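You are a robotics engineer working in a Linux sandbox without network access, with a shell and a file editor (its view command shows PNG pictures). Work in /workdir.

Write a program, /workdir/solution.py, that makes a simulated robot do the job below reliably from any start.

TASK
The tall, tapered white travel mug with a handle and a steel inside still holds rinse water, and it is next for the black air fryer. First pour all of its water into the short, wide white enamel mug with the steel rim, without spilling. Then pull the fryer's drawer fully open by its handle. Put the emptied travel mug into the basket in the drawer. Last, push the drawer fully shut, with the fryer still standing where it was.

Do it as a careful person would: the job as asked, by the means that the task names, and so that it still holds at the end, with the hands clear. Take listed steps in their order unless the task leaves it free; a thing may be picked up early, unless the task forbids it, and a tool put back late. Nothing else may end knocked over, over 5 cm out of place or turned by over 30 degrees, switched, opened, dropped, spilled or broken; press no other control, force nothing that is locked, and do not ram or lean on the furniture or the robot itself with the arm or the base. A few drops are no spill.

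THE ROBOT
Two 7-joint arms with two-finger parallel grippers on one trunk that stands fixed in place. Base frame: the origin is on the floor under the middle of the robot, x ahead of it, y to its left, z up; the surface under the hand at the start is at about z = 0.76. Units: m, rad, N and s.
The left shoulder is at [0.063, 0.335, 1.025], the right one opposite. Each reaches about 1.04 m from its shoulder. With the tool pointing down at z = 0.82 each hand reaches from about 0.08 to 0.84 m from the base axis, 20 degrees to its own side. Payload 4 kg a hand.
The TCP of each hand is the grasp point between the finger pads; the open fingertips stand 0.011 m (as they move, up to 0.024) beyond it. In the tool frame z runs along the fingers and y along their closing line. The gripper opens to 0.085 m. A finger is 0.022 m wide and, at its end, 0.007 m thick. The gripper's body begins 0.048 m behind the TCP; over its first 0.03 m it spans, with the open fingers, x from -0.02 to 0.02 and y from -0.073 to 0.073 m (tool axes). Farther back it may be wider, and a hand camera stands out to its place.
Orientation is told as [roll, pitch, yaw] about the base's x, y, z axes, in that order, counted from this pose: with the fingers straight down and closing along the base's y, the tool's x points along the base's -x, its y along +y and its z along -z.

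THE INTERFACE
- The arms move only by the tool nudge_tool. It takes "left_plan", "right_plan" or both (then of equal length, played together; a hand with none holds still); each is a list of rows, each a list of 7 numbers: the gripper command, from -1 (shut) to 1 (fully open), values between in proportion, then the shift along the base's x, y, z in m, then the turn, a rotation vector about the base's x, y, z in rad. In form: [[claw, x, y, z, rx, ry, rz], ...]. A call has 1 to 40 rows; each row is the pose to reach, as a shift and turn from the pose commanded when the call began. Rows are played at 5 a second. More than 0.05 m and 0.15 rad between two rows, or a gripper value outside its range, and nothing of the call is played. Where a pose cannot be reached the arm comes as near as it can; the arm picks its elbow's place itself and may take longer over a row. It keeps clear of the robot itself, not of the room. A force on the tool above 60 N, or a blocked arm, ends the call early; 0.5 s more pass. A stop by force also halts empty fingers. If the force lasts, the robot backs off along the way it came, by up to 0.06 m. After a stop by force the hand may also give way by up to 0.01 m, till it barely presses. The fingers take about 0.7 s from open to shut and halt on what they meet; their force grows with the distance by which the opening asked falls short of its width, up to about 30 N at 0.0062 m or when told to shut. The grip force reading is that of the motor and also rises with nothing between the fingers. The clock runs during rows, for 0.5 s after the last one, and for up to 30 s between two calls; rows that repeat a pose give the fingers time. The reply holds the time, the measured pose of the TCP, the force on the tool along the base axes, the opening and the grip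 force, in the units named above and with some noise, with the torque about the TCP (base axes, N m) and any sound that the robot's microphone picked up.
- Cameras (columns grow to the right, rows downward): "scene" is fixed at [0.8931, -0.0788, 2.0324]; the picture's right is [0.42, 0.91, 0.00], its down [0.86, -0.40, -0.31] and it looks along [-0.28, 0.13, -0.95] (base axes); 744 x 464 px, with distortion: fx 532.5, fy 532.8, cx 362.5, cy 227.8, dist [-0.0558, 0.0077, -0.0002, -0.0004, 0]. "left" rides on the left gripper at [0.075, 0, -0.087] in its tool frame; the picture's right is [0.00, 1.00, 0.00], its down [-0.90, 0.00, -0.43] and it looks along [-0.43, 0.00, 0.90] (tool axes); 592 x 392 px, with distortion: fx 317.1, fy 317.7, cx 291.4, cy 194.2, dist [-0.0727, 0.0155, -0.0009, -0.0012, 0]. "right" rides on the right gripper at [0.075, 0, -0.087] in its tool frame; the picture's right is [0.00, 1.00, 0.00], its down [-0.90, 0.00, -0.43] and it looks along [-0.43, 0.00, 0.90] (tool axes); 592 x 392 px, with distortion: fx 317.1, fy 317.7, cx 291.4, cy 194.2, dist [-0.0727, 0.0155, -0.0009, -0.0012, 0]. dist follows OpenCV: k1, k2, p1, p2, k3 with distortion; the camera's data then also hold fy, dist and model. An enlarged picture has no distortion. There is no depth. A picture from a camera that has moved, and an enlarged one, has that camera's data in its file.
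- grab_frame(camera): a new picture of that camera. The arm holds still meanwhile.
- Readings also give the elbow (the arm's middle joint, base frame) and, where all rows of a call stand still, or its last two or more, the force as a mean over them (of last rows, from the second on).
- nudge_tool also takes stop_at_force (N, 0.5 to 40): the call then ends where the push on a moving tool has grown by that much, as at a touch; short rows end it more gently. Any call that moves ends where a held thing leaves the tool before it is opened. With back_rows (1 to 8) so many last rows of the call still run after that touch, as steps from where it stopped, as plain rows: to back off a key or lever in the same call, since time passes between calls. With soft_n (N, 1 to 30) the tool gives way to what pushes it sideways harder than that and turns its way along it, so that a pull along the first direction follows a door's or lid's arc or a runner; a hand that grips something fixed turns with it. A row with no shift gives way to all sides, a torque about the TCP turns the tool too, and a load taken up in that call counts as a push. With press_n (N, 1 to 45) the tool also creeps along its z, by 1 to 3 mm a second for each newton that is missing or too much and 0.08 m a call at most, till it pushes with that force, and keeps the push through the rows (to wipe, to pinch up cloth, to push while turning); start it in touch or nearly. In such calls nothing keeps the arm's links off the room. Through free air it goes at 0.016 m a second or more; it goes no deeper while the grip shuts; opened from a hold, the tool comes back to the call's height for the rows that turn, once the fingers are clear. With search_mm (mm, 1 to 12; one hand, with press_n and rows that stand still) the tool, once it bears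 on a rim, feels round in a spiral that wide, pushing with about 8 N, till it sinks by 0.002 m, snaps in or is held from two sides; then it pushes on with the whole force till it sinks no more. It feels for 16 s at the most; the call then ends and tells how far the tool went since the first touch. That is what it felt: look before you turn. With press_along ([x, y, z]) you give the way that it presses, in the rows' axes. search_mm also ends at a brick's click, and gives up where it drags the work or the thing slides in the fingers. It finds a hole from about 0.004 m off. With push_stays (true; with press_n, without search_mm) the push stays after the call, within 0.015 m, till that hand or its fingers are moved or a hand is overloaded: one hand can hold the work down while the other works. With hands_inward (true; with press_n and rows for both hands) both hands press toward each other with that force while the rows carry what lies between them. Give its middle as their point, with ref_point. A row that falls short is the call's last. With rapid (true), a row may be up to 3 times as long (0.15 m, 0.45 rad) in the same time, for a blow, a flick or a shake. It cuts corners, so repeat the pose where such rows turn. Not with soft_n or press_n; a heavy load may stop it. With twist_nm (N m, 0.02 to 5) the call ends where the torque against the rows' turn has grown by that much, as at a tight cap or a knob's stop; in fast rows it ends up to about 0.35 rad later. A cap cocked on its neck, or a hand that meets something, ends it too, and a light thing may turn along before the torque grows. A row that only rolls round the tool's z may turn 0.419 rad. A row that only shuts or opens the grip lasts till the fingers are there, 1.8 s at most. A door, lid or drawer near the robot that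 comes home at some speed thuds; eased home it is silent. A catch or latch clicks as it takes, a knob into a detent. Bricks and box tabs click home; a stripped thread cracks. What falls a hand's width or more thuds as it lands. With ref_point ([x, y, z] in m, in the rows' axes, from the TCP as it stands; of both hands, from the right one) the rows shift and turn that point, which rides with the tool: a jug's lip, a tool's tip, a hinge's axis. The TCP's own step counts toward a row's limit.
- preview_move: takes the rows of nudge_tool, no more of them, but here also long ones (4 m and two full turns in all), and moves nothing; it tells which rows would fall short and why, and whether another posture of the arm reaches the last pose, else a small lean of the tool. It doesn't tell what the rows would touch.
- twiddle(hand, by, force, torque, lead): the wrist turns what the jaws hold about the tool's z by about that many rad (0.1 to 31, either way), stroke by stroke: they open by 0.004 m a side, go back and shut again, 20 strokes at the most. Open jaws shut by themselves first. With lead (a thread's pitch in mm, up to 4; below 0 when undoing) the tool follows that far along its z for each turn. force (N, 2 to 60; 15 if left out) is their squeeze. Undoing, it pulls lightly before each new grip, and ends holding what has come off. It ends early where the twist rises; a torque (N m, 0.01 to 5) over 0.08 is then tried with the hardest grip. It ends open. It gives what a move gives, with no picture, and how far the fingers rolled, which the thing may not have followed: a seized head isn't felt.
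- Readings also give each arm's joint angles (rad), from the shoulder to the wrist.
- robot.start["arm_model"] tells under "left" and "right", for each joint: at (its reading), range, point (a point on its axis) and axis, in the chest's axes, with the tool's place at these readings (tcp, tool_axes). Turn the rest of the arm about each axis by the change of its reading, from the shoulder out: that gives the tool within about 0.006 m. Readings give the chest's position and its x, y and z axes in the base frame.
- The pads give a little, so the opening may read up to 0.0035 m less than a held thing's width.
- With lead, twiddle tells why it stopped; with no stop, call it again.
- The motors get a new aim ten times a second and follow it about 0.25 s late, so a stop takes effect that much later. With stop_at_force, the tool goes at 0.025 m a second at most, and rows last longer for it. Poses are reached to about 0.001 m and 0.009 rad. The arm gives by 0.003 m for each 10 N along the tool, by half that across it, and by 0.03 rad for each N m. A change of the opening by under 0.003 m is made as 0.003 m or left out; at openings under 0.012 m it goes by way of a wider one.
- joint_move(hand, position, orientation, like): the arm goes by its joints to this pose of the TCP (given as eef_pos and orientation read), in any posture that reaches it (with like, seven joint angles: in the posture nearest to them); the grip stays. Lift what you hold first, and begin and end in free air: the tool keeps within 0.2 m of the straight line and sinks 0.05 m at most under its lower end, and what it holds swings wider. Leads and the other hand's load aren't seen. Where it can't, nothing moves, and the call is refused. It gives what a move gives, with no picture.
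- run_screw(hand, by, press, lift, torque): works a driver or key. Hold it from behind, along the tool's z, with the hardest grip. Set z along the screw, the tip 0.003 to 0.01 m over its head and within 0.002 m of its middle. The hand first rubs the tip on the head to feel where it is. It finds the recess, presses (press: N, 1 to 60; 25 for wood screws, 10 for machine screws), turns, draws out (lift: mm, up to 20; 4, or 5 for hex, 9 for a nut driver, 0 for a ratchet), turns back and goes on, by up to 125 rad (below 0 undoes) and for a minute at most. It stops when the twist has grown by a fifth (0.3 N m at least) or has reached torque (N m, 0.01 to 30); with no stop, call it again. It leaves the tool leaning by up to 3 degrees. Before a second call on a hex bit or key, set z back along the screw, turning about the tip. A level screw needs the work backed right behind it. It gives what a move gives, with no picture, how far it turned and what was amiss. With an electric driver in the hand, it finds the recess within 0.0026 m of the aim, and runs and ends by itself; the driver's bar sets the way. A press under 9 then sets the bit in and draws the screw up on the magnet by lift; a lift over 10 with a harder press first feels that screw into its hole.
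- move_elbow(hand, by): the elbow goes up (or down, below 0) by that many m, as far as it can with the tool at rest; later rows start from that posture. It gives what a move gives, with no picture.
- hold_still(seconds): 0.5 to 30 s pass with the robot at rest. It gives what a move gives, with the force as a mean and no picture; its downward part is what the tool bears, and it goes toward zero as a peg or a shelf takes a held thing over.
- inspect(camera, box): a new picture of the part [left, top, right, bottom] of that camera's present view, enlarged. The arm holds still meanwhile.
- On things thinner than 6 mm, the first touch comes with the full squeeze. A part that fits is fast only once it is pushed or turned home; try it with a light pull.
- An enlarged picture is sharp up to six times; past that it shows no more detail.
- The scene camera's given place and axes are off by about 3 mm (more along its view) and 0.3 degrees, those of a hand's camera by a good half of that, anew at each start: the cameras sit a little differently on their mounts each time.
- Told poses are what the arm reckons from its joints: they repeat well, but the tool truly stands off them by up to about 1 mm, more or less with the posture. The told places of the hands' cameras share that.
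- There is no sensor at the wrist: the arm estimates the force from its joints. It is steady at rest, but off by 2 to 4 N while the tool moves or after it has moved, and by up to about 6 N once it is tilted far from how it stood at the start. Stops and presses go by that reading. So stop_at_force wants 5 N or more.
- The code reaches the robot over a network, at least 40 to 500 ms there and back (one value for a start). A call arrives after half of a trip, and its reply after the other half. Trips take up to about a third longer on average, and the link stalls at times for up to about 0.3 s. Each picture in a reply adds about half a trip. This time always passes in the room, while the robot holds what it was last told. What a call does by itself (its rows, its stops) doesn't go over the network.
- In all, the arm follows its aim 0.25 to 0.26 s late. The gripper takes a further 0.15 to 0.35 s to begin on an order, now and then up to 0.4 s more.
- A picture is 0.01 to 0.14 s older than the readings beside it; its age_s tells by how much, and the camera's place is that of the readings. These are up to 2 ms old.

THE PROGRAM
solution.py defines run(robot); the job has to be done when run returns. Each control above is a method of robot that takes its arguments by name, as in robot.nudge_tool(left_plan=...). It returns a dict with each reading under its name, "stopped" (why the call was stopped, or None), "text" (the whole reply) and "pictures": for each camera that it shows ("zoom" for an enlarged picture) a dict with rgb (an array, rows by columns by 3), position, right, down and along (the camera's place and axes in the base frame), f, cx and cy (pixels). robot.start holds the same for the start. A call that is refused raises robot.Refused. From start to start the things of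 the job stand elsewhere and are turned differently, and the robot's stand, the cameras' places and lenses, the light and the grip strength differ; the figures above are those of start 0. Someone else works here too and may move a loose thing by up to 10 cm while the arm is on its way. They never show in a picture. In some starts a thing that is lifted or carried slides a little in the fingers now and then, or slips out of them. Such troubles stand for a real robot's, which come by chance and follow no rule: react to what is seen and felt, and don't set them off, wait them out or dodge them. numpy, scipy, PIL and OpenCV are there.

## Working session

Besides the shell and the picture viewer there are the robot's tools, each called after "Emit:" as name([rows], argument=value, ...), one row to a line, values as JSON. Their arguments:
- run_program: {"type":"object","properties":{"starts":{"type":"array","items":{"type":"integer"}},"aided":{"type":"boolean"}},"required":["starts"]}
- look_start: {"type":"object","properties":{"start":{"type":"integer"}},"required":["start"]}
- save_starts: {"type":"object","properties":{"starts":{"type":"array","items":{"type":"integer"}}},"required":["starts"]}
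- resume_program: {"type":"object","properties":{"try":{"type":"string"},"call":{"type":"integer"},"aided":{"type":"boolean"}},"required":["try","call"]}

Start 0 reads:
clock: 0.0
left_eef_pos: [0.3408, 0.1588, 1.2212]
left_orientation: [0.0, 0.0, -0.002]
left_ft_force: [0.0, 0.0, 0.0]
left_wrist_torque: [0.0, 0.0, 0.0]
left_gripper_width: 0.0851
left_gripper_force: 0.0
left_joint angles: [0.538, 0.063, -0.007, 1.23, 0.0, 1.848, 2.599]
left_elbow: [0.0859, 0.3212, 1.4451]
right_eef_pos: [0.3613, -0.1047, 1.2209]
right_orientation: [0.0, 0.0, 0.0]
right_ft_force: [0.0, 0.0, 0.0]
right_wrist_torque: [0.0, 0.0, 0.0]
right_gripper_width: 0.0851
right_gripper_force: 0.0
right_joint angles: [0.576, 0.183, -0.086, 1.091, 0.016, 1.868, 2.487]
right_elbow: [0.127, -0.2931, 1.4391]
chest position: [-0.0001, 0.0002, 1.0248]
chest axes: [[1.0, -0.0002, 0.0], [0.0002, 1.0, 0.0], [0.0, 0.0, 1.0]]
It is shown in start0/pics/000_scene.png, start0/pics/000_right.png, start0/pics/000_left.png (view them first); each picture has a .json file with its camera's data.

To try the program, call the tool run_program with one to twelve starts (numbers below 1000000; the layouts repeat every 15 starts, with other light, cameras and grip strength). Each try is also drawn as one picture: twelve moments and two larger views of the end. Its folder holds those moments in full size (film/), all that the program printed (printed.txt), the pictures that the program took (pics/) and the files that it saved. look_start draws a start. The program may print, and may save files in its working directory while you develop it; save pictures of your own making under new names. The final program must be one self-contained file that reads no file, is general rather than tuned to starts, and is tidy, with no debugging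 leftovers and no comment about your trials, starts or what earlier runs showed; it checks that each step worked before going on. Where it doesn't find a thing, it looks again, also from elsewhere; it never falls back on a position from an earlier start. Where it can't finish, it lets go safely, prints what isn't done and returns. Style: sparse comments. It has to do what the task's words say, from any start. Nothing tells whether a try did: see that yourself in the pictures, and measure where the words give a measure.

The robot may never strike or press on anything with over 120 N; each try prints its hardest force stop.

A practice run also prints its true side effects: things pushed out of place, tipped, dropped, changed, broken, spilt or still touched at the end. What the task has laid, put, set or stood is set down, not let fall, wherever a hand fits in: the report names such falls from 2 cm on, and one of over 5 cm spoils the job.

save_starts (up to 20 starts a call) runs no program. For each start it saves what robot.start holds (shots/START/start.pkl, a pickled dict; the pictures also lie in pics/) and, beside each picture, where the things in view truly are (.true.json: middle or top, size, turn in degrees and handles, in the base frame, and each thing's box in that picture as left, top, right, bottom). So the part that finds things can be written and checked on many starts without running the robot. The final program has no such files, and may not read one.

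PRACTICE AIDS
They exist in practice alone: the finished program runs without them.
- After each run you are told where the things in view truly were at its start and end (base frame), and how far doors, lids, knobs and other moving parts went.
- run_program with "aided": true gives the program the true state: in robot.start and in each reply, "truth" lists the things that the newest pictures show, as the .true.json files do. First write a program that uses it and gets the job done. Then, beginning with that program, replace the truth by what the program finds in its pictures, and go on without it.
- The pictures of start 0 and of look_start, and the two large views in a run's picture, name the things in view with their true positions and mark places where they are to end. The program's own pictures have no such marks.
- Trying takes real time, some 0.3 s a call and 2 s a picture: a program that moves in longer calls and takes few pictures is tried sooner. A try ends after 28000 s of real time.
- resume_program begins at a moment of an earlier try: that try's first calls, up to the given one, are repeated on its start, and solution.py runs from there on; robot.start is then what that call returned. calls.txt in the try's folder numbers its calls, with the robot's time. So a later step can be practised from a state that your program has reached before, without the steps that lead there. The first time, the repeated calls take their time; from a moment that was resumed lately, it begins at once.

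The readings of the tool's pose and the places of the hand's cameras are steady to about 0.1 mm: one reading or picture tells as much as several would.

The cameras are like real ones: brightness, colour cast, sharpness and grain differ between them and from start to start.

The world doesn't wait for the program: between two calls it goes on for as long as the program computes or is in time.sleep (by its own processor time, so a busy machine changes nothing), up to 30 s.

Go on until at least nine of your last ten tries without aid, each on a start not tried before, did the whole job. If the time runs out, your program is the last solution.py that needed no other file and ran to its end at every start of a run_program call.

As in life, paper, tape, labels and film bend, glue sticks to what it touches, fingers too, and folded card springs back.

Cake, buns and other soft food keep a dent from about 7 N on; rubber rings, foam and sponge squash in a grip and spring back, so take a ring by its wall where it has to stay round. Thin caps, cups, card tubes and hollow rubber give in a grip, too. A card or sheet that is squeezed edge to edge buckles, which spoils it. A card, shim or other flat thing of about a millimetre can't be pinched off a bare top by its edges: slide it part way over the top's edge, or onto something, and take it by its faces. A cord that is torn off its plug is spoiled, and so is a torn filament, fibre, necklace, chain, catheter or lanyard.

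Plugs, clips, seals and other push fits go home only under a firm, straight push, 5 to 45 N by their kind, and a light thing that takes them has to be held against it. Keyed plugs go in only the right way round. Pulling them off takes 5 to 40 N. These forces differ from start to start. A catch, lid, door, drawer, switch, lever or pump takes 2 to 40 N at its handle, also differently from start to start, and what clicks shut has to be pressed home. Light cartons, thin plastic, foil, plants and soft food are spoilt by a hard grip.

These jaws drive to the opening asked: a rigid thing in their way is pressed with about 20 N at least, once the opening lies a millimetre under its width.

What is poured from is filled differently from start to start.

```bash
cd /workdir; ls -laR . | head -50; cat start0/pics/*.json; nproc; free -g; python3 -c "import cv2, scipy, numpy; print(cv2.__version__, scipy.__version__, numpy.__version__)"; python3 --version; pip list 2>/dev/null
```

```text
.:
total 16
drwxr-xr-x  4 agent agent 4096 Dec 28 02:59 .
drwxr-xr-x 22 root  root  4096 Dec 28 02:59 ..
drwxr-xr-x  2 agent agent 4096 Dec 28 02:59 pics
drwxr-xr-x  3 agent agent 4096 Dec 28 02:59 start0

./pics:
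total 8
drwxr-xr-x 2 agent agent 4096 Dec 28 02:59 .
drwxr-xr-x 4 agent agent 4096 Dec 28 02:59 ..

./start0:
total 12
drwxr-xr-x 3 agent agent 4096 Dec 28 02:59 .
drwxr-xr-x 4 agent agent 4096 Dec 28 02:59 ..
drwxr-xr-x 2 agent agent 4096 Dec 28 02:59 pics

./start0/pics:
total 1056
drwxr-xr-x 2 agent agent   4096 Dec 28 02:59 .
drwxr-xr-x 3 agent agent   4096 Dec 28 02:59 ..
-rw-r--r-- 1 agent agent    274 Jan  1  1970 000_left.json
-rw-r--r-- 1 agent agent 273659 Jan  1  1970 000_left.png
-rw-r--r-- 1 agent agent    276 Jan  1  1970 000_right.json
-rw-r--r-- 1 agent agent 325065 Jan  1  1970 000_right.png
-rw-r--r-- 1 agent agent    276 Jan  1  1970 000_scene.json
-rw-r--r-- 1 agent agent 454754 Jan  1  1970 000_scene.png
{"position": [0.2652, 0.1578, 1.3088], "right": [0.0005, 1.0, -0.0019], "down": [0.9033, 0.0004, 0.429], "along": [0.429, -0.0019, -0.9033], "f": 317.1, "cx": 291.4, "cy": 194.2, "fy": 317.7, "dist": [-0.0727, 0.0155, -0.0009, -0.0012, 0], "model": "radial", "age_s": 0.024}{"position": [0.2856, -0.1044, 1.3078], "right": [-0.0015, 1.0, -0.0021], "down": [0.903, 0.0022, 0.4296], "along": [0.4296, -0.0012, -0.903], "f": 317.1, "cx": 291.4, "cy": 194.2, "fy": 317.7, "dist": [-0.0727, 0.0155, -0.0009, -0.0012, 0], "model": "radial", "age_s": 0.047}{"position": [0.8931, -0.0788, 2.0324], "right": [0.421, 0.9071, 0.0], "down": [0.8613, -0.3998, -0.3136], "along": [-0.2845, 0.132, -0.9495], "f": 532.5, "cx": 362.5, "cy": 227.8, "fy": 532.8, "dist": [-0.0558, 0.0077, -0.0002, -0.0004, 0], "model": "radial", "age_s": 0.032}2
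               total        used        free      shared  buff/cache   available
Mem:               3           0           3           0           0           3
Swap:              0           0           0
4.12.0 1.16.1 2.3.5
Python 3.13.15
```

View /workdir/start0/pics/000_scene.png

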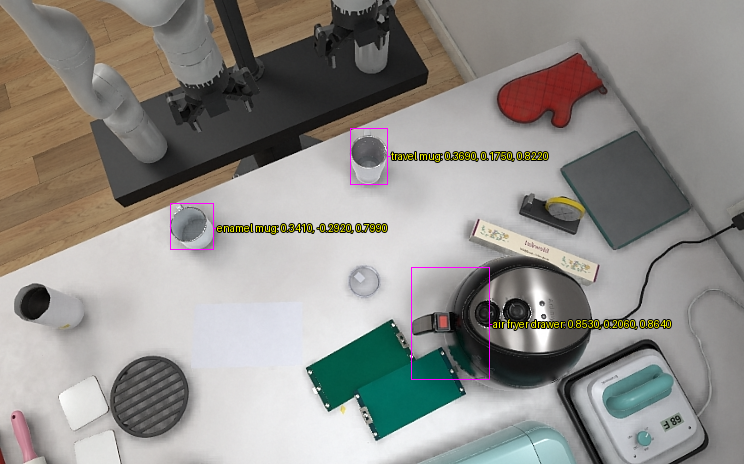

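View /workdir/start0/pics/000_right.png

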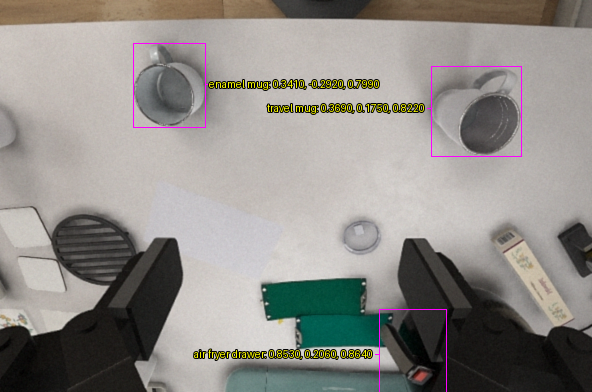

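View /workdir/start0/pics/000_left.png

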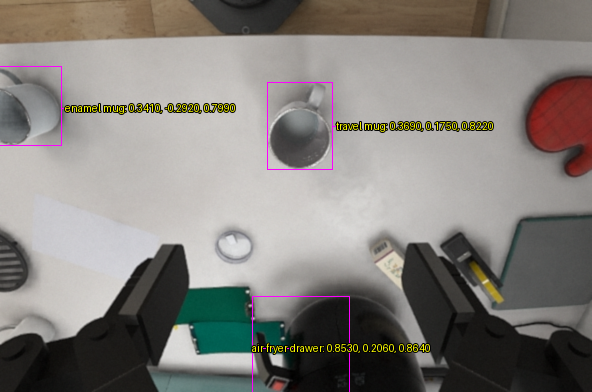

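Emit:
save_starts(starts=[0,1,2,3,4,5,6,7,8,9,10,11,12,13,14])

```text
shots/0: start.pkl, pics/000_scene.true.json, pics/000_right.true.json, pics/000_left.true.json
shots/1: start.pkl, pics/000_scene.true.json, pics/000_right.true.json, pics/000_left.true.json
shots/2: start.pkl, pics/000_scene.true.json, pics/000_right.true.json, pics/000_left.true.json
shots/3: start.pkl, pics/000_scene.true.json, pics/000_right.true.json, pics/000_left.true.json
shots/4: start.pkl, pics/000_scene.true.json, pics/000_right.true.json, pics/000_left.true.json
shots/5: start.pkl, pics/000_scene.true.json, pics/000_right.true.json, pics/000_left.true.json
shots/6: start.pkl, pics/000_scene.true.json, pics/000_right.true.json, pics/000_left.true.json
shots/7: start.pkl, pics/000_scene.true.json, pics/000_right.true.json, pics/000_left.true.json
shots/8: start.pkl, pics/000_scene.true.json, pics/000_right.true.json, pics/000_left.true.json
shots/9: start.pkl, pics/000_scene.true.json, pics/000_right.true.json, pics/000_left.true.json
shots/10: start.pkl, pics/000_scene.true.json, pics/000_right.true.json, pics/000_left.true.json
shots/11: start.pkl, pics/000_scene.true.json, pics/000_right.true.json, pics/000_left.true.json
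shots/12: start.pkl, pics/000_scene.true.json, pics/000_right.true.json, pics/000_left.true.json
shots/13: start.pkl, pics/000_scene.true.json, pics/000_right.true.json, pics/000_left.true.json
shots/14: start.pkl, pics/000_scene.true.json, pics/000_right.true.json, pics/000_left.true.json
```

```bash
cd /workdir; cat shots/0/pics/000_scene.true.json; echo; python3 -c "
import pickle,pprint,numpy as np
s=pickle.load(open('shots/0/start.pkl','rb'))
for k,v in s.items():
    if k=='pictures':
        for c,p in v.items(): print(c,{a:(b if a!='rgb' else b.shape) for a,b in p.items()})
    else: print(k, v)
"
for i in $(seq 0 14); do echo $i; python3 -c "
import json
for t in json.load(open('shots/$i/pics/000_scene.true.json')): print('  ',t)
"; done
```

```text
{"time_s": 0.0, "things": [{"name": "travel mug", "centre": [0.369, 0.175, 0.822], "size": [0.119, 0.084, 0.124], "yaw": 158.0, "tilt": 0, "foot_top_z": [0.76, 0.884], "box": [350, 128, 387, 184]}, {"name": "enamel mug", "centre": [0.341, -0.292, 0.799], "size": [0.112, 0.083, 0.078], "yaw": -171.0, "tilt": 0, "foot_top_z": [0.76, 0.838], "box": [170, 203, 213, 249]}, {"name": "air fryer drawer", "centre": [0.853, 0.206, 0.864], "handles": [[0.806, 0.098, 0.901]], "moves": "slides", "axis": [-0.4, -0.92, 0.0], "now": 0.0, "shut_open": [0.0, 0.235], "box": [411, 267, 489, 379]}]}
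stopped None
text clock: 0.0
left_eef_pos: [0.3408, 0.1588, 1.2212]
left_orientation: [0.0, 0.0, -0.002]
left_ft_force: [0.0, 0.0, 0.0]
left_wrist_torque: [0.0, 0.0, 0.0]
left_gripper_width: 0.0851
left_gripper_force: 0.0
left_joint angles: [0.538, 0.063, -0.007, 1.23, 0.0, 1.848, 2.599]
left_elbow: [0.0859, 0.3212, 1.4451]
right_eef_pos: [0.3613, -0.1047, 1.2209]
right_orientation: [0.0, 0.0, 0.0]
right_ft_force: [0.0, 0.0, 0.0]
right_wrist_torque: [0.0, 0.0, 0.0]
right_gripper_width: 0.0851
right_gripper_force: 0.0
right_joint angles: [0.576, 0.183, -0.086, 1.091, 0.016, 1.868, 2.487]
right_elbow: [0.127, -0.2931, 1.4391]
chest position: [-0.0001, 0.0002, 1.0248]
chest axes: [[1.0, -0.0002, 0.0], [0.0002, 1.0, 0.0], [0.0, 0.0, 1.0]]
clock 0.0
left_eef_pos [0.3408, 0.1588, 1.2212]
left_orientation [0.0, 0.0, -0.002]
left_ft_force [0.0, 0.0, 0.0]
left_wrist_torque [0.0, 0.0, 0.0]
left_gripper_width 0.0851
left_gripper_force 0.0
left_joint angles [0.538, 0.063, -0.007, 1.23, 0.0, 1.848, 2.599]
left_elbow [0.0859, 0.3212, 1.4451]
right_eef_pos [0.3613, -0.1047, 1.2209]
right_orientation [0.0, 0.0, 0.0]
right_ft_force [0.0, 0.0, 0.0]
right_wrist_torque [0.0, 0.0, 0.0]
right_gripper_width 0.0851
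right_gripper_force 0.0
right_joint angles [0.576, 0.183, -0.086, 1.091, 0.016, 1.868, 2.487]
right_elbow [0.127, -0.2931, 1.4391]
chest position [-0.0001, 0.0002, 1.0248]
chest axes [[1.0, -0.0002, 0.0], [0.0002, 1.0, 0.0], [0.0, 0.0, 1.0]]
scene {'position': array([ 0.8931, -0.0788,  2.0324]), 'right': array([0.421 , 0.9071, 0.    ]), 'down': array([ 0.8613, -0.3998, -0.3136]), 'along': array([-0.2845,  0.132 , -0.9495]), 'f': 532.5, 'cx': 362.5, 'cy': 227.8, 'fy': 532.8, 'dist': array([-0.0558,  0.0077, -0.0002, -0.0004,  0.    ]), 'model': 'radial', 'age_s': 0.032, 'rgb': (464, 744, 3)}
right {'position': array([ 0.2856, -0.1044,  1.3078]), 'right': array([-0.0015,  1.    , -0.0021]), 'down': array([0.903 , 0.0022, 0.4296]), 'along': array([ 0.4296, -0.0012, -0.903 ]), 'f': 317.1, 'cx': 291.4, 'cy': 194.2, 'fy': 317.7, 'dist': array([-0.0727,  0.0155, -0.0009, -0.0012,  0.    ]), 'model': 'radial', 'age_s': 0.047, 'rgb': (392, 592, 3)}
left {'position': array([0.2652, 0.1578, 1.3088]), 'right': array([ 5.0e-04,  1.0e+00, -1.9e-03]), 'down': array([9.033e-01, 4.000e-04, 4.290e-01]), 'along': array([ 0.429 , -0.0019, -0.9033]), 'f': 317.1, 'cx': 291.4, 'cy': 194.2, 'fy': 317.7, 'dist': array([-0.0727,  0.0155, -0.0009, -0.0012,  0.    ]), 'model': 'radial', 'age_s': 0.024, 'rgb': (392, 592, 3)}
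arm_model {'left': {'at': [0.53686, 0.06301, -0.00646, 1.23063, 0.00017, 1.8483, 2.59914], 'range': [[-3.05433, 3.05433], [-2.19911, 2.19911], [-3.05433, 3.05433], [0.03491, 2.53073], [-3.05433, 3.05433], [-2.04204, 2.04204], [-3.05433, 3.05433]], 'point': [[0.06, 0.33, -0.1284], [0.0628, 0.3346, 0.0], [0.0774, 0.3333, 0.21], [0.0855, 0.3211, 0.4199], [0.2538, 0.212, 0.4769], [0.3409, 0.1592, 0.5059], [0.3408, 0.159, 0.3385]], 'axis': [[0.0, 0.0, -1.0], [0.5115, 0.8593, 0.0], [0.0541, -0.0322, 0.998], [0.517, 0.856, -0.0004], [0.8234, -0.4972, 0.2736], [0.517, 0.856, -0.0003], [-0.0005, 0.0, -1.0]], 'slides': [False, False, False, False, False, False, False], 'tcp': [0.3407, 0.159, 0.1964], 'tool_axes': [[-1.0, 0.0009, 0.0005], [0.0009, 1.0, 0.0], [-0.0005, 0.0, -1.0]]}, 'right': {'at': [0.57578, 0.18378, -0.08552, 1.09101, 0.01641, 1.86768, 2.48727], 'range': [[-3.05433, 3.05433], [-2.19911, 2.19911], [-3.05433, 3.05433], [0.03491, 2.53073], [-3.05433, 3.05433], [-2.04204, 2.04204], [-3.05433, 3.05433]], 'point': [[0.06, -0.33, -0.1284], [0.0629, -0.3345, 0.0], [0.0986, -0.3189, 0.2068], [0.127, -0.293, 0.4138], [0.2811, -0.1665, 0.4748], [0.3613, -0.1047, 0.5058], [0.3612, -0.1045, 0.3384]], 'axis': [[0.0, 0.0, 1.0], [-0.5445, 0.8388, 0.0], [-0.1532, -0.0995, -0.9832], [-0.6129, 0.79, 0.0156], [-0.7583, -0.5826, -0.2925], [-0.6092, 0.793, 0.0], [0.0001, 0.0001, 1.0]], 'slides': [False, False, False, False, False, False, False], 'tcp': [0.3612, -0.1045, 0.1963], 'tool_axes': [[-1.0, -0.0008, 0.0001], [-0.0008, 1.0, -0.0001], [-0.0001, -0.0001, -1.0]]}}
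0
   time_s
   things
1
   time_s
   things
2
   time_s
   things
3
   time_s
   things
4
   time_s
   things
5
   time_s
   things
6
   time_s
   things
7
   time_s
   things
8
   time_s
   things
9
   time_s
   things
10
   time_s
   things
11
   time_s
   things
12
   time_s
   things
13
   time_s
   things
14
   time_s
   things
```

```bash
cd /workdir; python3 -c "
import json,pickle
for i in range(15):
    s=pickle.load(open(f'shots/{i}/start.pkl','rb'))
    print(i, 'scene',s['pictures']['scene']['position'], s['pictures']['scene']['rgb'].shape, s['pictures']['left']['rgb'].shape, 'L',s['left_eef_pos'],'R',s['right_eef_pos'],s['chest position'])
    for t in json.load(open(f'shots/{i}/pics/000_scene.true.json'))['things']: print('  ',{k:v for k,v in t.items() if k not in ('box','moves','now','tilt')})
"
python3 -c "
from PIL import Image
for k in range(4):
    W=Image.new('RGB',(1520,960))
    for j in range(4):
        i=k*4+j
        if i>14: break
        W.paste(Image.open(f'/workdir/shots/{i}/pics/000_scene.png'),((j%2)*760,(j//2)*480))
    W.save(f'/workdir/pics/sheet{k}.png')
"
```

```text
0 scene [ 0.8931 -0.0788  2.0324] (464, 744, 3) (392, 592, 3) L [0.3408, 0.1588, 1.2212] R [0.3613, -0.1047, 1.2209] [-0.0001, 0.0002, 1.0248]
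   {'name': 'travel mug', 'centre': [0.369, 0.175, 0.822], 'size': [0.119, 0.084, 0.124], 'yaw': 158.0, 'foot_top_z': [0.76, 0.884]}
   {'name': 'enamel mug', 'centre': [0.341, -0.292, 0.799], 'size': [0.112, 0.083, 0.078], 'yaw': -171.0, 'foot_top_z': [0.76, 0.838]}
   {'name': 'air fryer drawer', 'centre': [0.853, 0.206, 0.864], 'handles': [[0.806, 0.098, 0.901]], 'axis': [-0.4, -0.92, 0.0], 'shut_open': [0.0, 0.235]}
1 scene [ 0.6974 -0.0027  2.0214] (464, 744, 3) (392, 592, 3) L [0.3233, 0.191, 1.2219] R [0.3469, -0.1438, 1.2208] [-0.0003, 0.0, 1.0248]
   {'name': 'travel mug', 'centre': [0.319, 0.067, 0.822], 'size': [0.119, 0.084, 0.124], 'yaw': -139.0, 'foot_top_z': [0.76, 0.884]}
   {'name': 'enamel mug', 'centre': [0.411, -0.096, 0.799], 'size': [0.112, 0.083, 0.078], 'yaw': -7.0, 'foot_top_z': [0.76, 0.838]}
   {'name': 'air fryer drawer', 'centre': [0.803, 0.156, 0.864], 'handles': [[0.756, 0.048, 0.901]], 'axis': [-0.4, -0.92, 0.0], 'shut_open': [0.0, 0.235]}
2 scene [ 0.6783 -0.0952  2.0339] (464, 744, 3) (392, 592, 3) L [0.3557, 0.1229, 1.2207] R [0.345, -0.1496, 1.2212] [-0.0002, 0.0001, 1.0248]
   {'name': 'travel mug', 'centre': [0.292, 0.152, 0.822], 'size': [0.119, 0.084, 0.124], 'yaw': 53.0, 'foot_top_z': [0.76, 0.884]}
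   {'name': 'enamel mug', 'centre': [0.315, -0.137, 0.799], 'size': [0.112, 0.083, 0.078], 'yaw': 66.0, 'foot_top_z': [0.76, 0.838]}
   {'name': 'air fryer drawer', 'centre': [0.803, 0.106, 0.864], 'handles': [[0.756, -0.002, 0.901]], 'axis': [-0.4, -0.92, 0.0], 'shut_open': [0.0, 0.235]}
3 scene [0.3698 0.2751 2.0529] (464, 744, 3) (392, 592, 3) L [0.3311, 0.1781, 1.2215] R [0.3622, -0.099, 1.2209] [-0.0, 0.0001, 1.0248]
   {'name': 'travel mug', 'centre': [0.469, 0.184, 0.822], 'size': [0.119, 0.084, 0.124], 'yaw': -92.0, 'foot_top_z': [0.76, 0.884]}
   {'name': 'enamel mug', 'centre': [0.243, -0.128, 0.799], 'size': [0.112, 0.083, 0.078], 'yaw': 101.0, 'foot_top_z': [0.76, 0.838]}
   {'name': 'air fryer drawer', 'centre': [0.803, 0.156, 0.864], 'handles': [[0.756, 0.048, 0.901]], 'axis': [-0.4, -0.92, 0.0], 'shut_open': [0.0, 0.235]}
4 scene [0.6667 0.0126 2.0507] (464, 744, 3) (392, 592, 3) L [0.3503, 0.1358, 1.2439] R [0.3409, -0.1591, 1.2213] [0.0001, 0.0, 1.0247]
   {'name': 'travel mug', 'centre': [0.344, 0.013, 0.822], 'size': [0.119, 0.084, 0.124], 'yaw': 84.0, 'foot_top_z': [0.76, 0.884]}
   {'name': 'enamel mug', 'centre': [0.367, -0.15, 0.799], 'size': [0.112, 0.083, 0.078], 'yaw': -167.0, 'foot_top_z': [0.76, 0.838]}
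   {'name': 'air fryer drawer', 'centre': [0.853, 0.156, 0.864], 'handles': [[0.806, 0.048, 0.901]], 'axis': [-0.4, -0.92, 0.0], 'shut_open': [0.0, 0.235]}
5 scene [0.6969 0.2721 1.9991] (464, 744, 3) (392, 592, 3) L [0.3551, 0.1231, 1.2485] R [0.3452, -0.1505, 1.2216] [0.0001, 0.0001, 1.0247]
   {'name': 'travel mug', 'centre': [0.321, 0.002, 0.822], 'size': [0.119, 0.084, 0.124], 'yaw': -85.0, 'foot_top_z': [0.76, 0.884]}
   {'name': 'enamel mug', 'centre': [0.415, -0.366, 0.799], 'size': [0.112, 0.083, 0.078], 'yaw': -95.0, 'foot_top_z': [0.76, 0.838]}
   {'name': 'air fryer drawer', 'centre': [0.803, 0.156, 0.864], 'handles': [[0.756, 0.048, 0.901]], 'axis': [-0.4, -0.92, 0.0], 'shut_open': [0.0, 0.235]}
6 scene [ 0.6075 -0.2242  2.0894] (464, 744, 3) (392, 592, 3) L [0.3249, 0.1893, 1.2212] R [0.35, -0.1377, 1.2212] [0.0001, 0.0001, 1.0247]
   {'name': 'travel mug', 'centre': [0.472, 0.116, 0.822], 'size': [0.119, 0.084, 0.124], 'yaw': 129.0, 'foot_top_z': [0.76, 0.884]}
   {'name': 'enamel mug', 'centre': [0.294, -0.285, 0.799], 'size': [0.112, 0.083, 0.078], 'yaw': 9.0, 'foot_top_z': [0.76, 0.838]}
   {'name': 'air fryer drawer', 'centre': [0.853, 0.206, 0.864], 'handles': [[0.806, 0.098, 0.901]], 'axis': [-0.4, -0.92, 0.0], 'shut_open': [0.0, 0.235]}
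7 scene [0.7266 0.1068 2.0639] (464, 744, 3) (392, 592, 3) L [0.3464, 0.1462, 1.221] R [0.3499, -0.1367, 1.2215] [-0.0001, 0.0, 1.0249]
   {'name': 'travel mug', 'centre': [0.349, -0.1, 0.822], 'size': [0.119, 0.084, 0.124], 'yaw': -63.0, 'foot_top_z': [0.76, 0.884]}
   {'name': 'enamel mug', 'centre': [0.287, -0.355, 0.799], 'size': [0.112, 0.083, 0.078], 'yaw': -162.0, 'foot_top_z': [0.76, 0.838]}
   {'name': 'air fryer drawer', 'centre': [0.803, 0.206, 0.864], 'handles': [[0.756, 0.098, 0.901]], 'axis': [-0.4, -0.92, 0.0], 'shut_open': [0.0, 0.235]}
8 scene [0.7754 0.1729 2.0199] (464, 744, 3) (392, 592, 3) L [0.3531, 0.1291, 1.2206] R [0.352, -0.1319, 1.221] [0.0, -0.0001, 1.0248]
   {'name': 'travel mug', 'centre': [0.423, 0.128, 0.822], 'size': [0.119, 0.084, 0.124], 'yaw': 28.0, 'foot_top_z': [0.76, 0.884]}
   {'name': 'enamel mug', 'centre': [0.269, -0.244, 0.799], 'size': [0.112, 0.083, 0.078], 'yaw': 153.0, 'foot_top_z': [0.76, 0.838]}
   {'name': 'air fryer drawer', 'centre': [0.803, 0.156, 0.864], 'handles': [[0.756, 0.048, 0.901]], 'axis': [-0.4, -0.92, 0.0], 'shut_open': [0.0, 0.235]}
9 scene [ 0.5229 -0.0534  2.0374] (464, 744, 3) (392, 592, 3) L [0.3501, 0.1374, 1.2203] R [0.3417, -0.1584, 1.248] [0.0, 0.0, 1.0247]
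   {'name': 'travel mug', 'centre': [0.566, 0.102, 0.822], 'size': [0.119, 0.084, 0.124], 'yaw': 150.0, 'foot_top_z': [0.76, 0.884]}
   {'name': 'enamel mug', 'centre': [0.331, -0.185, 0.799], 'size': [0.112, 0.083, 0.078], 'yaw': -133.0, 'foot_top_z': [0.76, 0.838]}
   {'name': 'air fryer drawer', 'centre': [0.803, 0.106, 0.864], 'handles': [[0.756, -0.002, 0.901]], 'axis': [-0.4, -0.92, 0.0], 'shut_open': [0.0, 0.235]}
10 scene [0.7863 0.3075 1.9829] (464, 744, 3) (392, 592, 3) L [0.3507, 0.1375, 1.2475] R [0.3572, -0.1173, 1.2211] [0.0001, 0.0001, 1.0248]
   {'name': 'travel mug', 'centre': [0.519, 0.166, 0.822], 'size': [0.119, 0.084, 0.124], 'yaw': -63.0, 'foot_top_z': [0.76, 0.884]}
   {'name': 'enamel mug', 'centre': [0.272, -0.133, 0.799], 'size': [0.112, 0.083, 0.078], 'yaw': 170.0, 'foot_top_z': [0.76, 0.838]}
   {'name': 'air fryer drawer', 'centre': [0.803, 0.156, 0.864], 'handles': [[0.756, 0.048, 0.901]], 'axis': [-0.4, -0.92, 0.0], 'shut_open': [0.0, 0.235]}
11 scene [0.6691 0.2693 2.0474] (464, 744, 3) (392, 592, 3) L [0.3392, 0.1626, 1.2209] R [0.3537, -0.128, 1.2215] [0.0, 0.0001, 1.0248]
   {'name': 'travel mug', 'centre': [0.305, 0.22, 0.822], 'size': [0.119, 0.084, 0.124], 'yaw': 53.0, 'foot_top_z': [0.76, 0.884]}
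   {'name': 'enamel mug', 'centre': [0.316, -0.043, 0.799], 'size': [0.112, 0.083, 0.078], 'yaw': 69.0, 'foot_top_z': [0.76, 0.838]}
   {'name': 'air fryer drawer', 'centre': [0.853, 0.156, 0.864], 'handles': [[0.806, 0.048, 0.901]], 'axis': [-0.4, -0.92, 0.0], 'shut_open': [0.0, 0.235]}
12 scene [ 0.5868 -0.0065  2.0222] (464, 744, 3) (392, 592, 3) L [0.3498, 0.1378, 1.2213] R [0.3373, -0.1665, 1.2215] [0.0002, -0.0001, 1.0246]
   {'name': 'travel mug', 'centre': [0.404, -0.025, 0.822], 'size': [0.119, 0.084, 0.124], 'yaw': 110.0, 'foot_top_z': [0.76, 0.884]}
   {'name': 'enamel mug', 'centre': [0.403, -0.224, 0.799], 'size': [0.112, 0.083, 0.078], 'yaw': 160.0, 'foot_top_z': [0.76, 0.838]}
   {'name': 'air fryer drawer', 'centre': [0.803, 0.206, 0.864], 'handles': [[0.756, 0.098, 0.901]], 'axis': [-0.4, -0.92, 0.0], 'shut_open': [0.0, 0.235]}
13 scene [ 0.6571 -0.0037  2.0792] (464, 744, 3) (392, 592, 3) L [0.3544, 0.1269, 1.2212] R [0.3285, -0.183, 1.2428] [-0.0001, 0.0001, 1.0248]
   {'name': 'travel mug', 'centre': [0.421, -0.064, 0.822], 'size': [0.119, 0.084, 0.124], 'yaw': 126.0, 'foot_top_z': [0.76, 0.884]}
   {'name': 'enamel mug', 'centre': [0.273, -0.386, 0.799], 'size': [0.112, 0.083, 0.078], 'yaw': -64.0, 'foot_top_z': [0.76, 0.838]}
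   {'name': 'air fryer drawer', 'centre': [0.803, 0.156, 0.864], 'handles': [[0.756, 0.048, 0.901]], 'axis': [-0.4, -0.92, 0.0], 'shut_open': [0.0, 0.235]}
14 scene [0.4683 0.151  2.0712] (464, 744, 3) (392, 592, 3) L [0.342, 0.1571, 1.2213] R [0.3543, -0.1263, 1.2508] [-0.0001, -0.0001, 1.0247]
   {'name': 'travel mug', 'centre': [0.318, -0.111, 0.822], 'size': [0.119, 0.084, 0.124], 'yaw': -176.0, 'foot_top_z': [0.76, 0.884]}
   {'name': 'enamel mug', 'centre': [0.449, -0.267, 0.799], 'size': [0.112, 0.083, 0.078], 'yaw': -112.0, 'foot_top_z': [0.76, 0.838]}
   {'name': 'air fryer drawer', 'centre': [0.853, 0.206, 0.864], 'handles': [[0.806, 0.098, 0.901]], 'axis': [-0.4, -0.92, 0.0], 'shut_open': [0.0, 0.235]}
```

View /workdir/pics/sheet0.png

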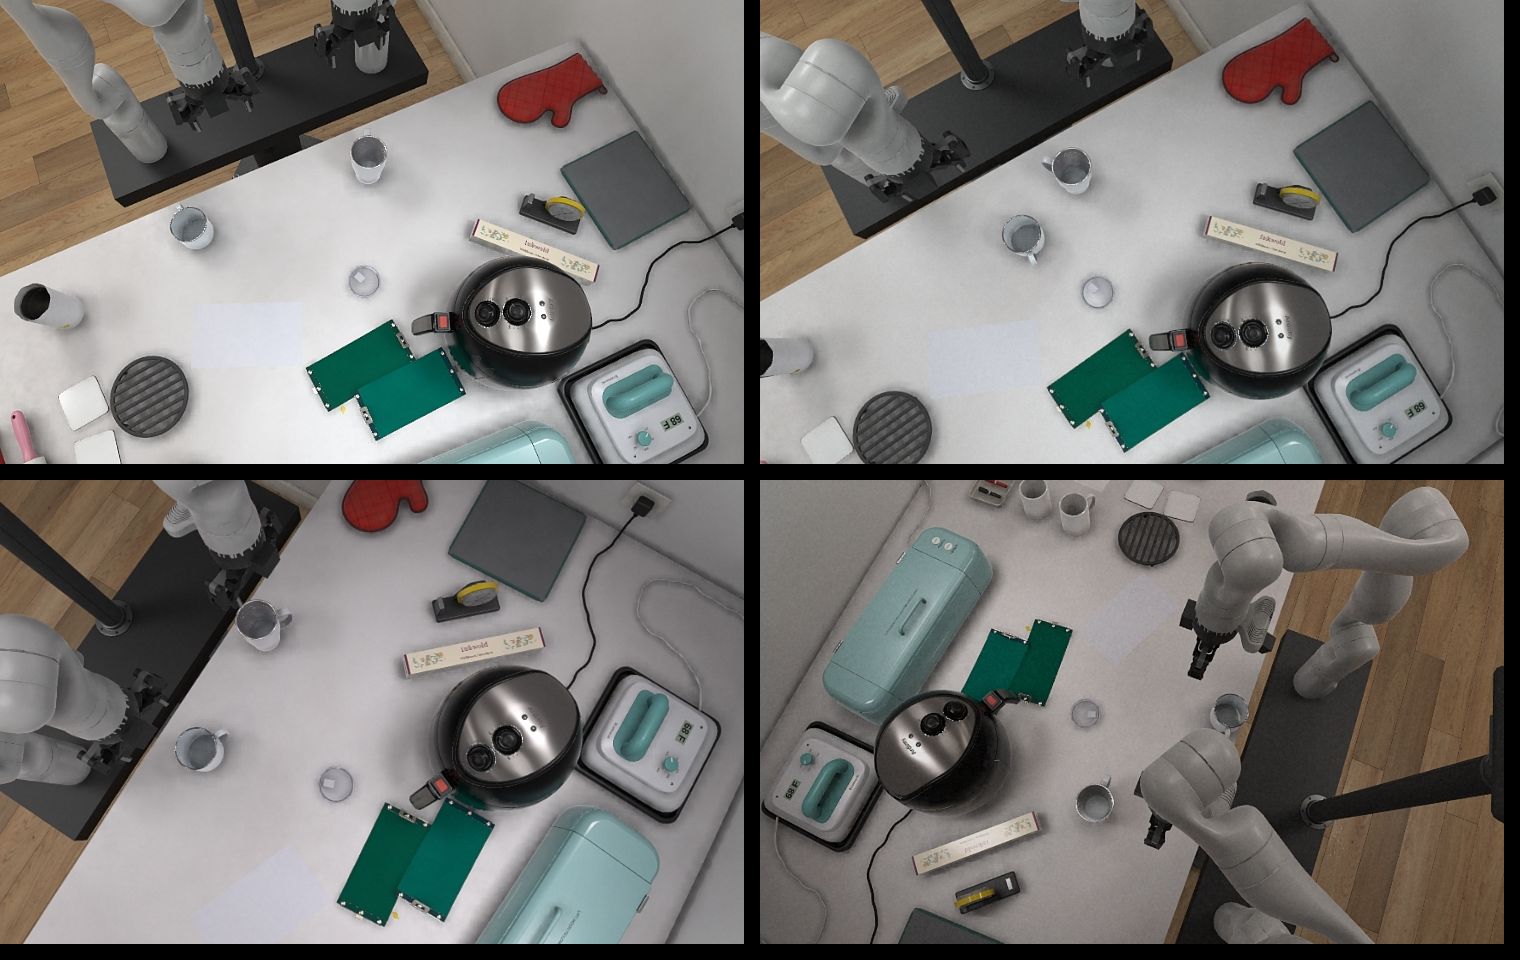

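View /workdir/pics/sheet1.png

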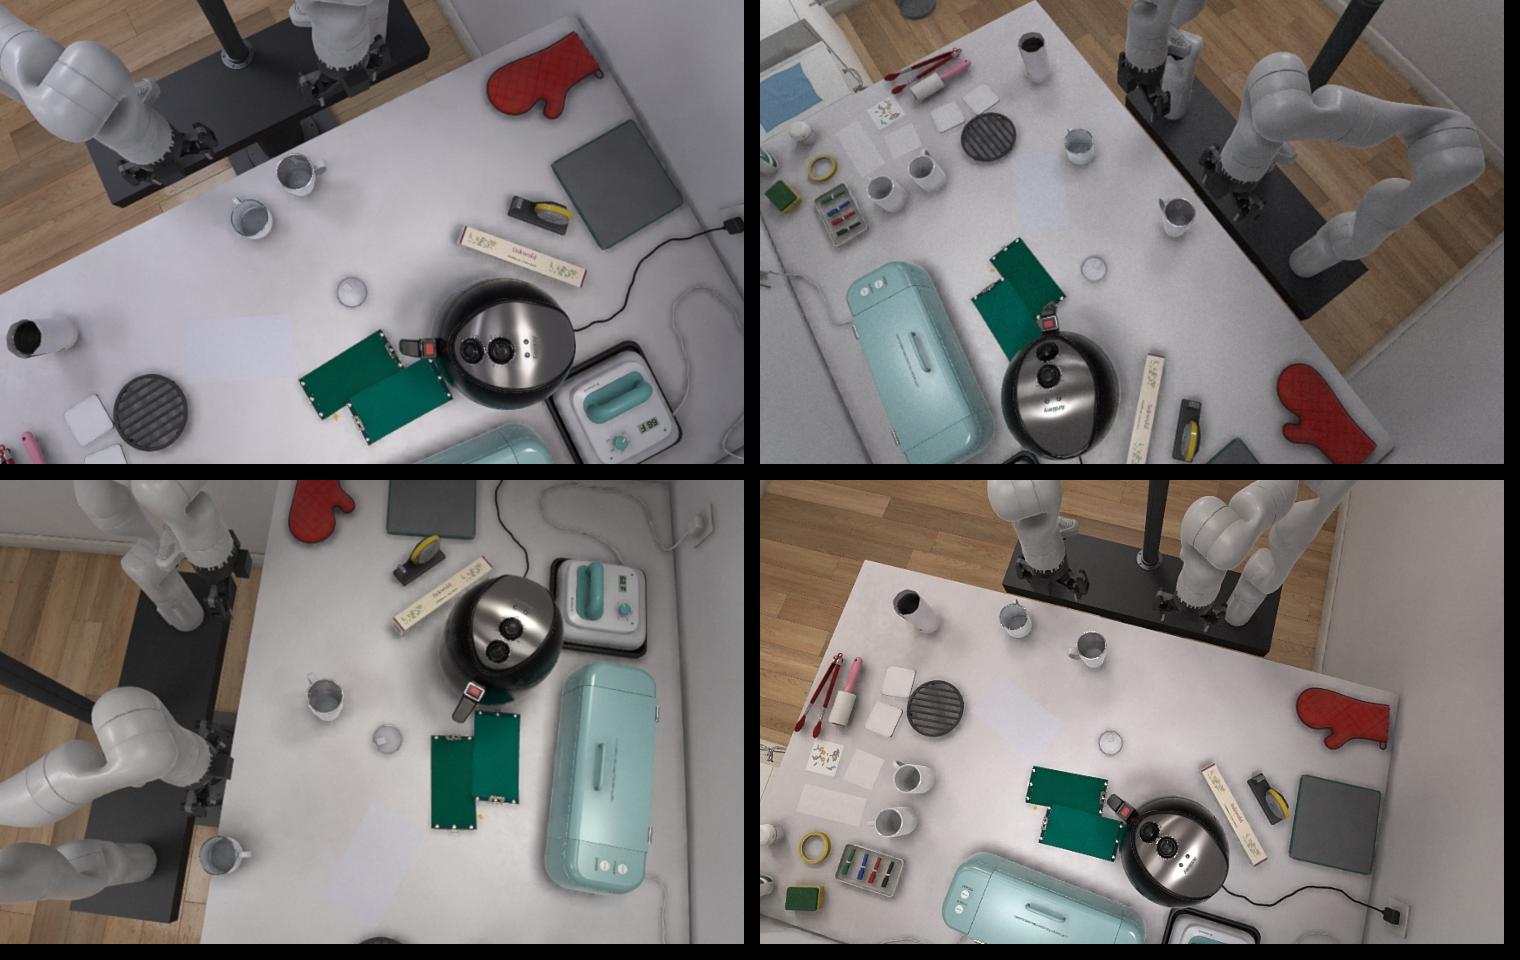

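View /workdir/pics/sheet2.png

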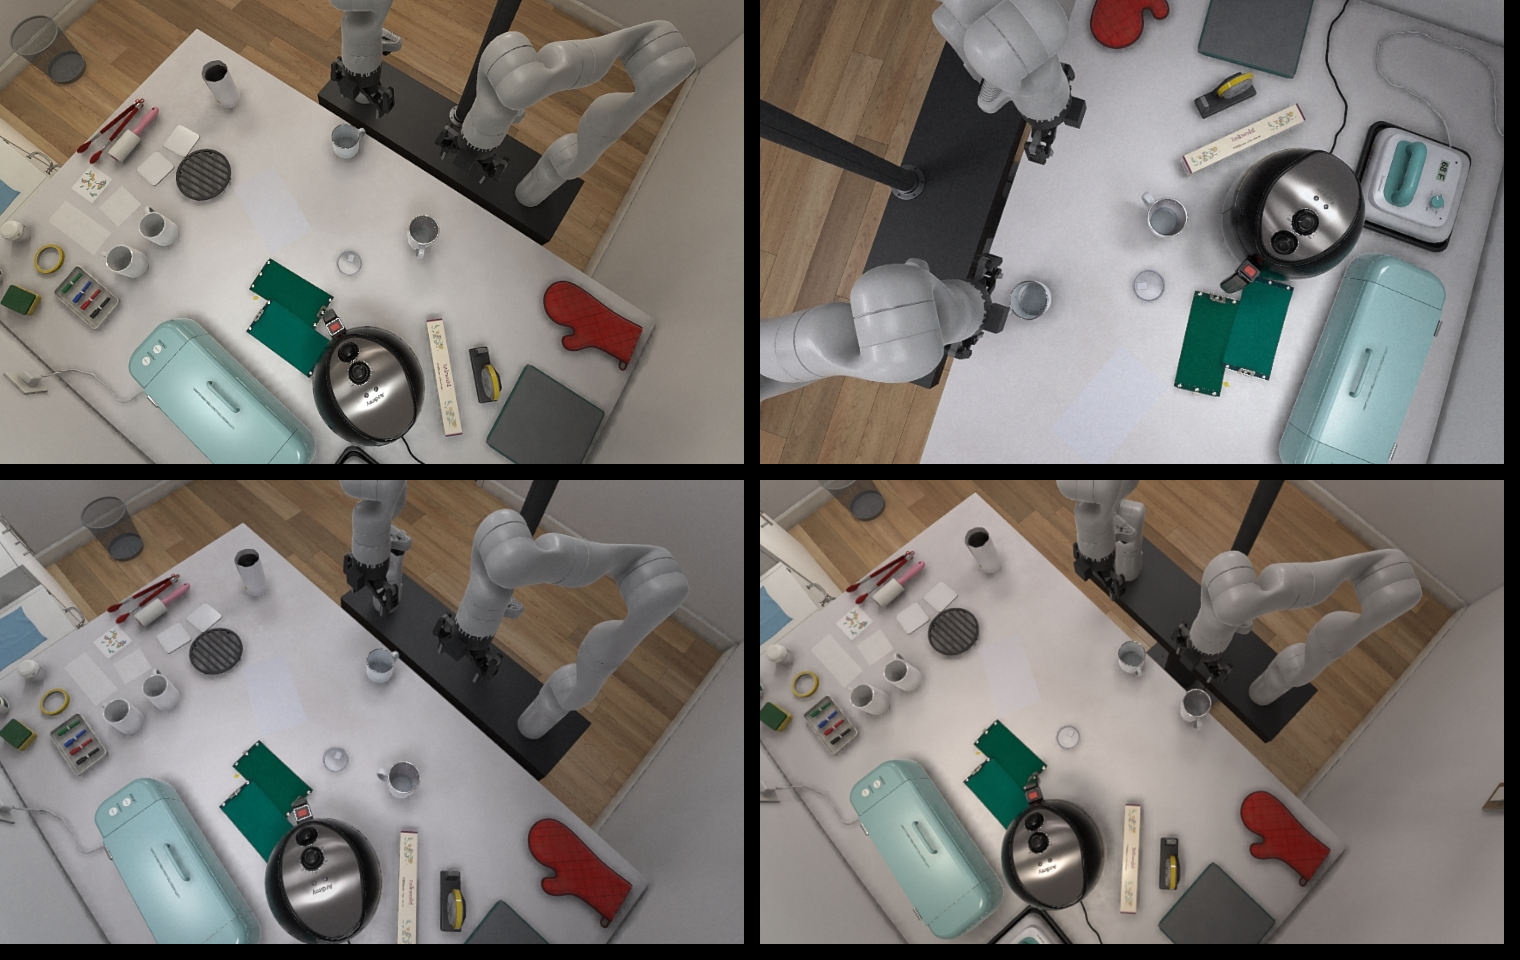

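View /workdir/pics/sheet3.png

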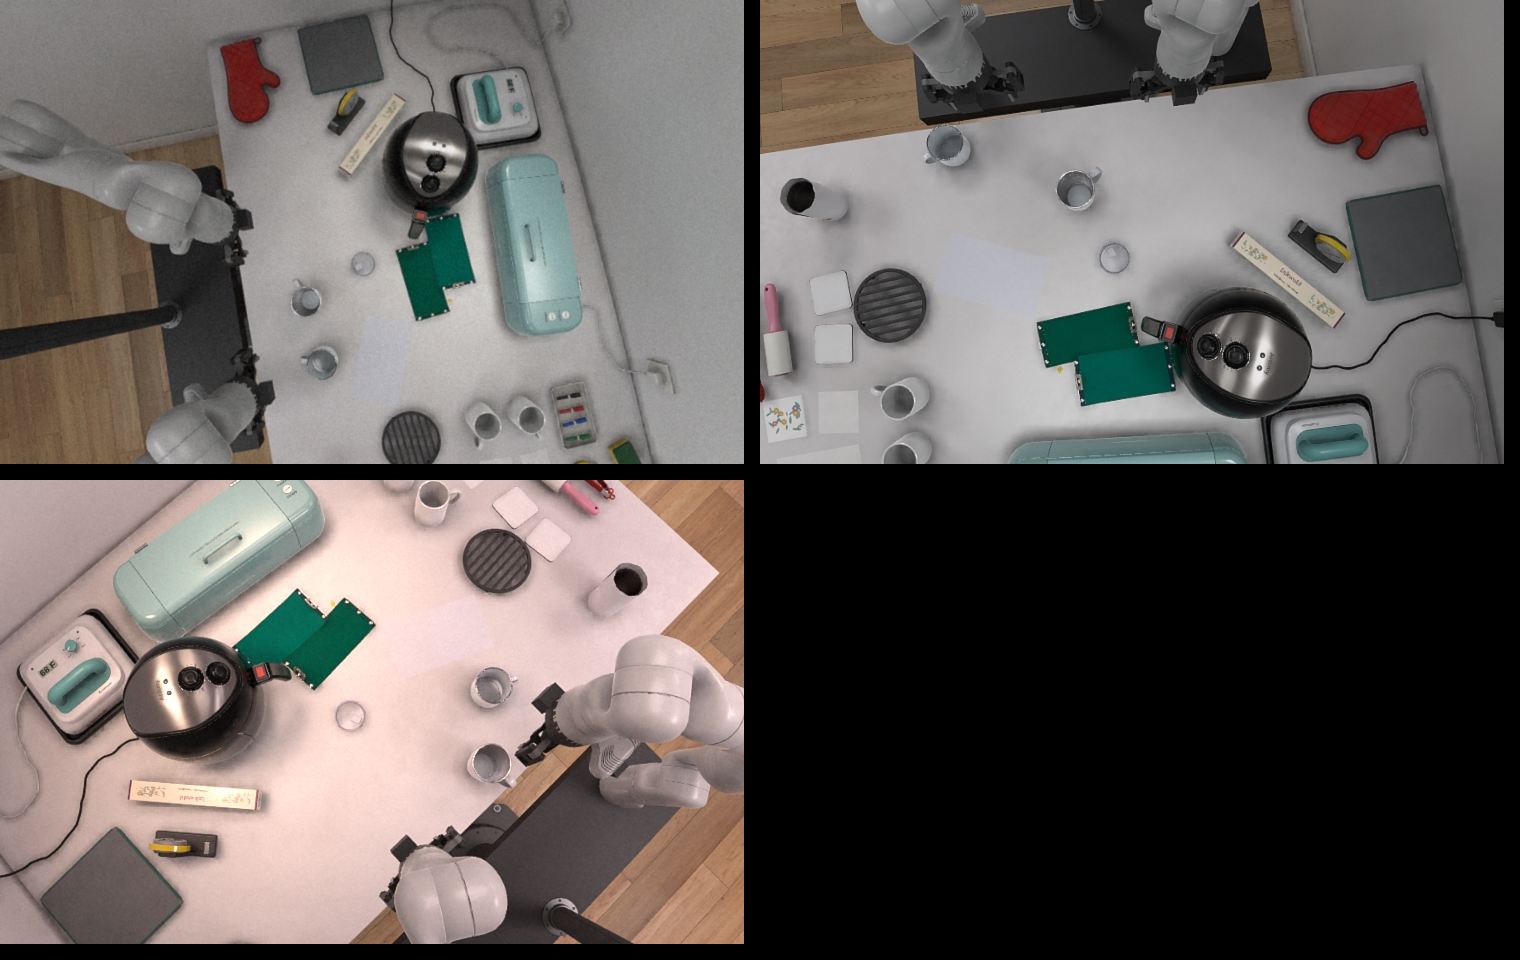

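```bash
mkdir -p /workdir/dev; cd /workdir; cat > dev/base.py <<'EOF'
import numpy as np, cv2, time, pickle
from scipy.spatial.transform import Rotation as Rot, Slerp
R0 = np.diag([-1., 1., -1.])
def unit(v):
    v = np.asarray(v, float); return v / np.linalg.norm(v)
def rpy2R(o): return Rot.from_euler('xyz', o).as_matrix() @ R0
def R2rpy(R): return Rot.from_matrix(R @ R0).as_euler('xyz')
def frame(z, xhint):
    z = unit(z); x = unit(np.asarray(xhint, float) - z * np.dot(xhint, z))
    return np.column_stack([x, np.cross(z, x), z])
def project(pic, P):
    P = np.atleast_2d(P) - pic['position']
    z = P @ pic['along']; x = P @ pic['right'] / z; y = P @ pic['down'] / z
    d = pic.get('dist')
    if d is not None:
        r2 = x*x + y*y; k = 1 + d[0]*r2 + d[1]*r2*r2 + d[4]*r2**3
        x, y = x*k + 2*d[2]*x*y + d[3]*(r2+2*x*x), y*k + d[2]*(r2+2*y*y) + 2*d[3]*x*y
    return np.column_stack([pic['cx'] + pic['f']*x, pic['cy'] + pic.get('fy', pic['f'])*y])
class Bot:
    def __init__(s, robot):
        s.r = robot; s.last = robot.start
        s.cmd = {h: s.pose(h) for h in ('left', 'right')}; s.claw = {h: 1.0 for h in ('left', 'right')}
    def pose(s, h): return np.array(s.last[h+'_eef_pos']), rpy2R(s.last[h+'_orientation'])
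    def move(s, h, p, R=None, claw=None, v=0.04, w=0.14, **kw):
        p0, Ra = s.cmd[h]; R = Ra if R is None else R; p = np.array(p, float)
        if claw is not None: s.claw[h] = claw
        rv = Rot.from_matrix(R @ Ra.T).as_rotvec()
        n = max(1, int(np.ceil(max(np.linalg.norm(p-p0)/v, np.linalg.norm(rv)/w))))
        for a in range(0, n, 40):
            rows = [[s.claw[h], *((p-p0)*(i+1)/n), *(rv*(i+1)/n)] for i in range(min(40, n-a))]
            s.last = s.r.nudge_tool(**{h+'_plan': rows}, **kw)
            if s.last['stopped']: break
        s.cmd[h] = (p, R) if not s.last['stopped'] else s.pose(h)
        print(h, 'move', np.round(p, 3), '->', s.last[h+'_eef_pos'], s.last[h+'_orientation'], s.last[h+'_ft_force'], s.last[h+'_gripper_width'], s.last['stopped'], s.last[h+'_joint angles'])
        return s.last
    def jmove(s, h, p, R, like=None):
        kw = {} if like is None else dict(like=list(map(float, like)))
        s.last = s.r.joint_move(hand=h, position=list(map(float, p)), orientation=list(map(float, R2rpy(R))), **kw)
        s.cmd[h] = (np.array(p, float), R)
        print(h, 'jmove', np.round(p, 3), '->', s.last[h+'_eef_pos'], s.last[h+'_orientation'], s.last['stopped'], s.last[h+'_joint angles'])
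    def zoom(s, cam, P, half):
        pic = s.r.grab_frame(camera=cam)['pictures'][cam]
        u, v = project(pic, P)[0]; H, W = pic['rgb'].shape[:2]
        box = [int(max(0, u-half)), int(max(0, v-half)), int(min(W, u+half)), int(min(H, v+half))]
        return s.r.inspect(camera=cam, box=box)
EOF
cat > dev/e1.py <<'EOF'
def run(robot):
    b = Bot(robot)
    T = {t['name']: t for t in robot.start['truth']} if isinstance(robot.start['truth'], list) else robot.start['truth']
    print(robot.start['truth'])
    tm = np.array(T['travel mug']['centre']); em = np.array(T['enamel mug']['centre'])
    hd = np.array(T['air fryer drawer']['handles'][0])
    r = b.zoom('scene', tm, 45); print(r['text']); print({k: (v if k!='rgb' else v.shape) for k, v in r['pictures']['zoom'].items()})
    b.zoom('scene', hd, 62)
    b.zoom('right', tm, 60)
    b.zoom('right', em, 60)
    b.zoom('left', tm, 60)
    r = b.move('right', [0.45, -0.15, 1.1], frame([0.8, 0.3, -0.5], [0, 0, 1]))
    print(r['text']); print(r.keys(), r['pictures'].keys())
    b.zoom('right', hd, 90)
    r = b.move('right', [0.58, 0.10, 0.95], frame([0.92, -0.3, -0.2], [0, 0, 1]))
    b.zoom('right', hd, 90)
EOF
cat dev/base.py dev/e1.py > solution.py
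```

```text
(no output)
```

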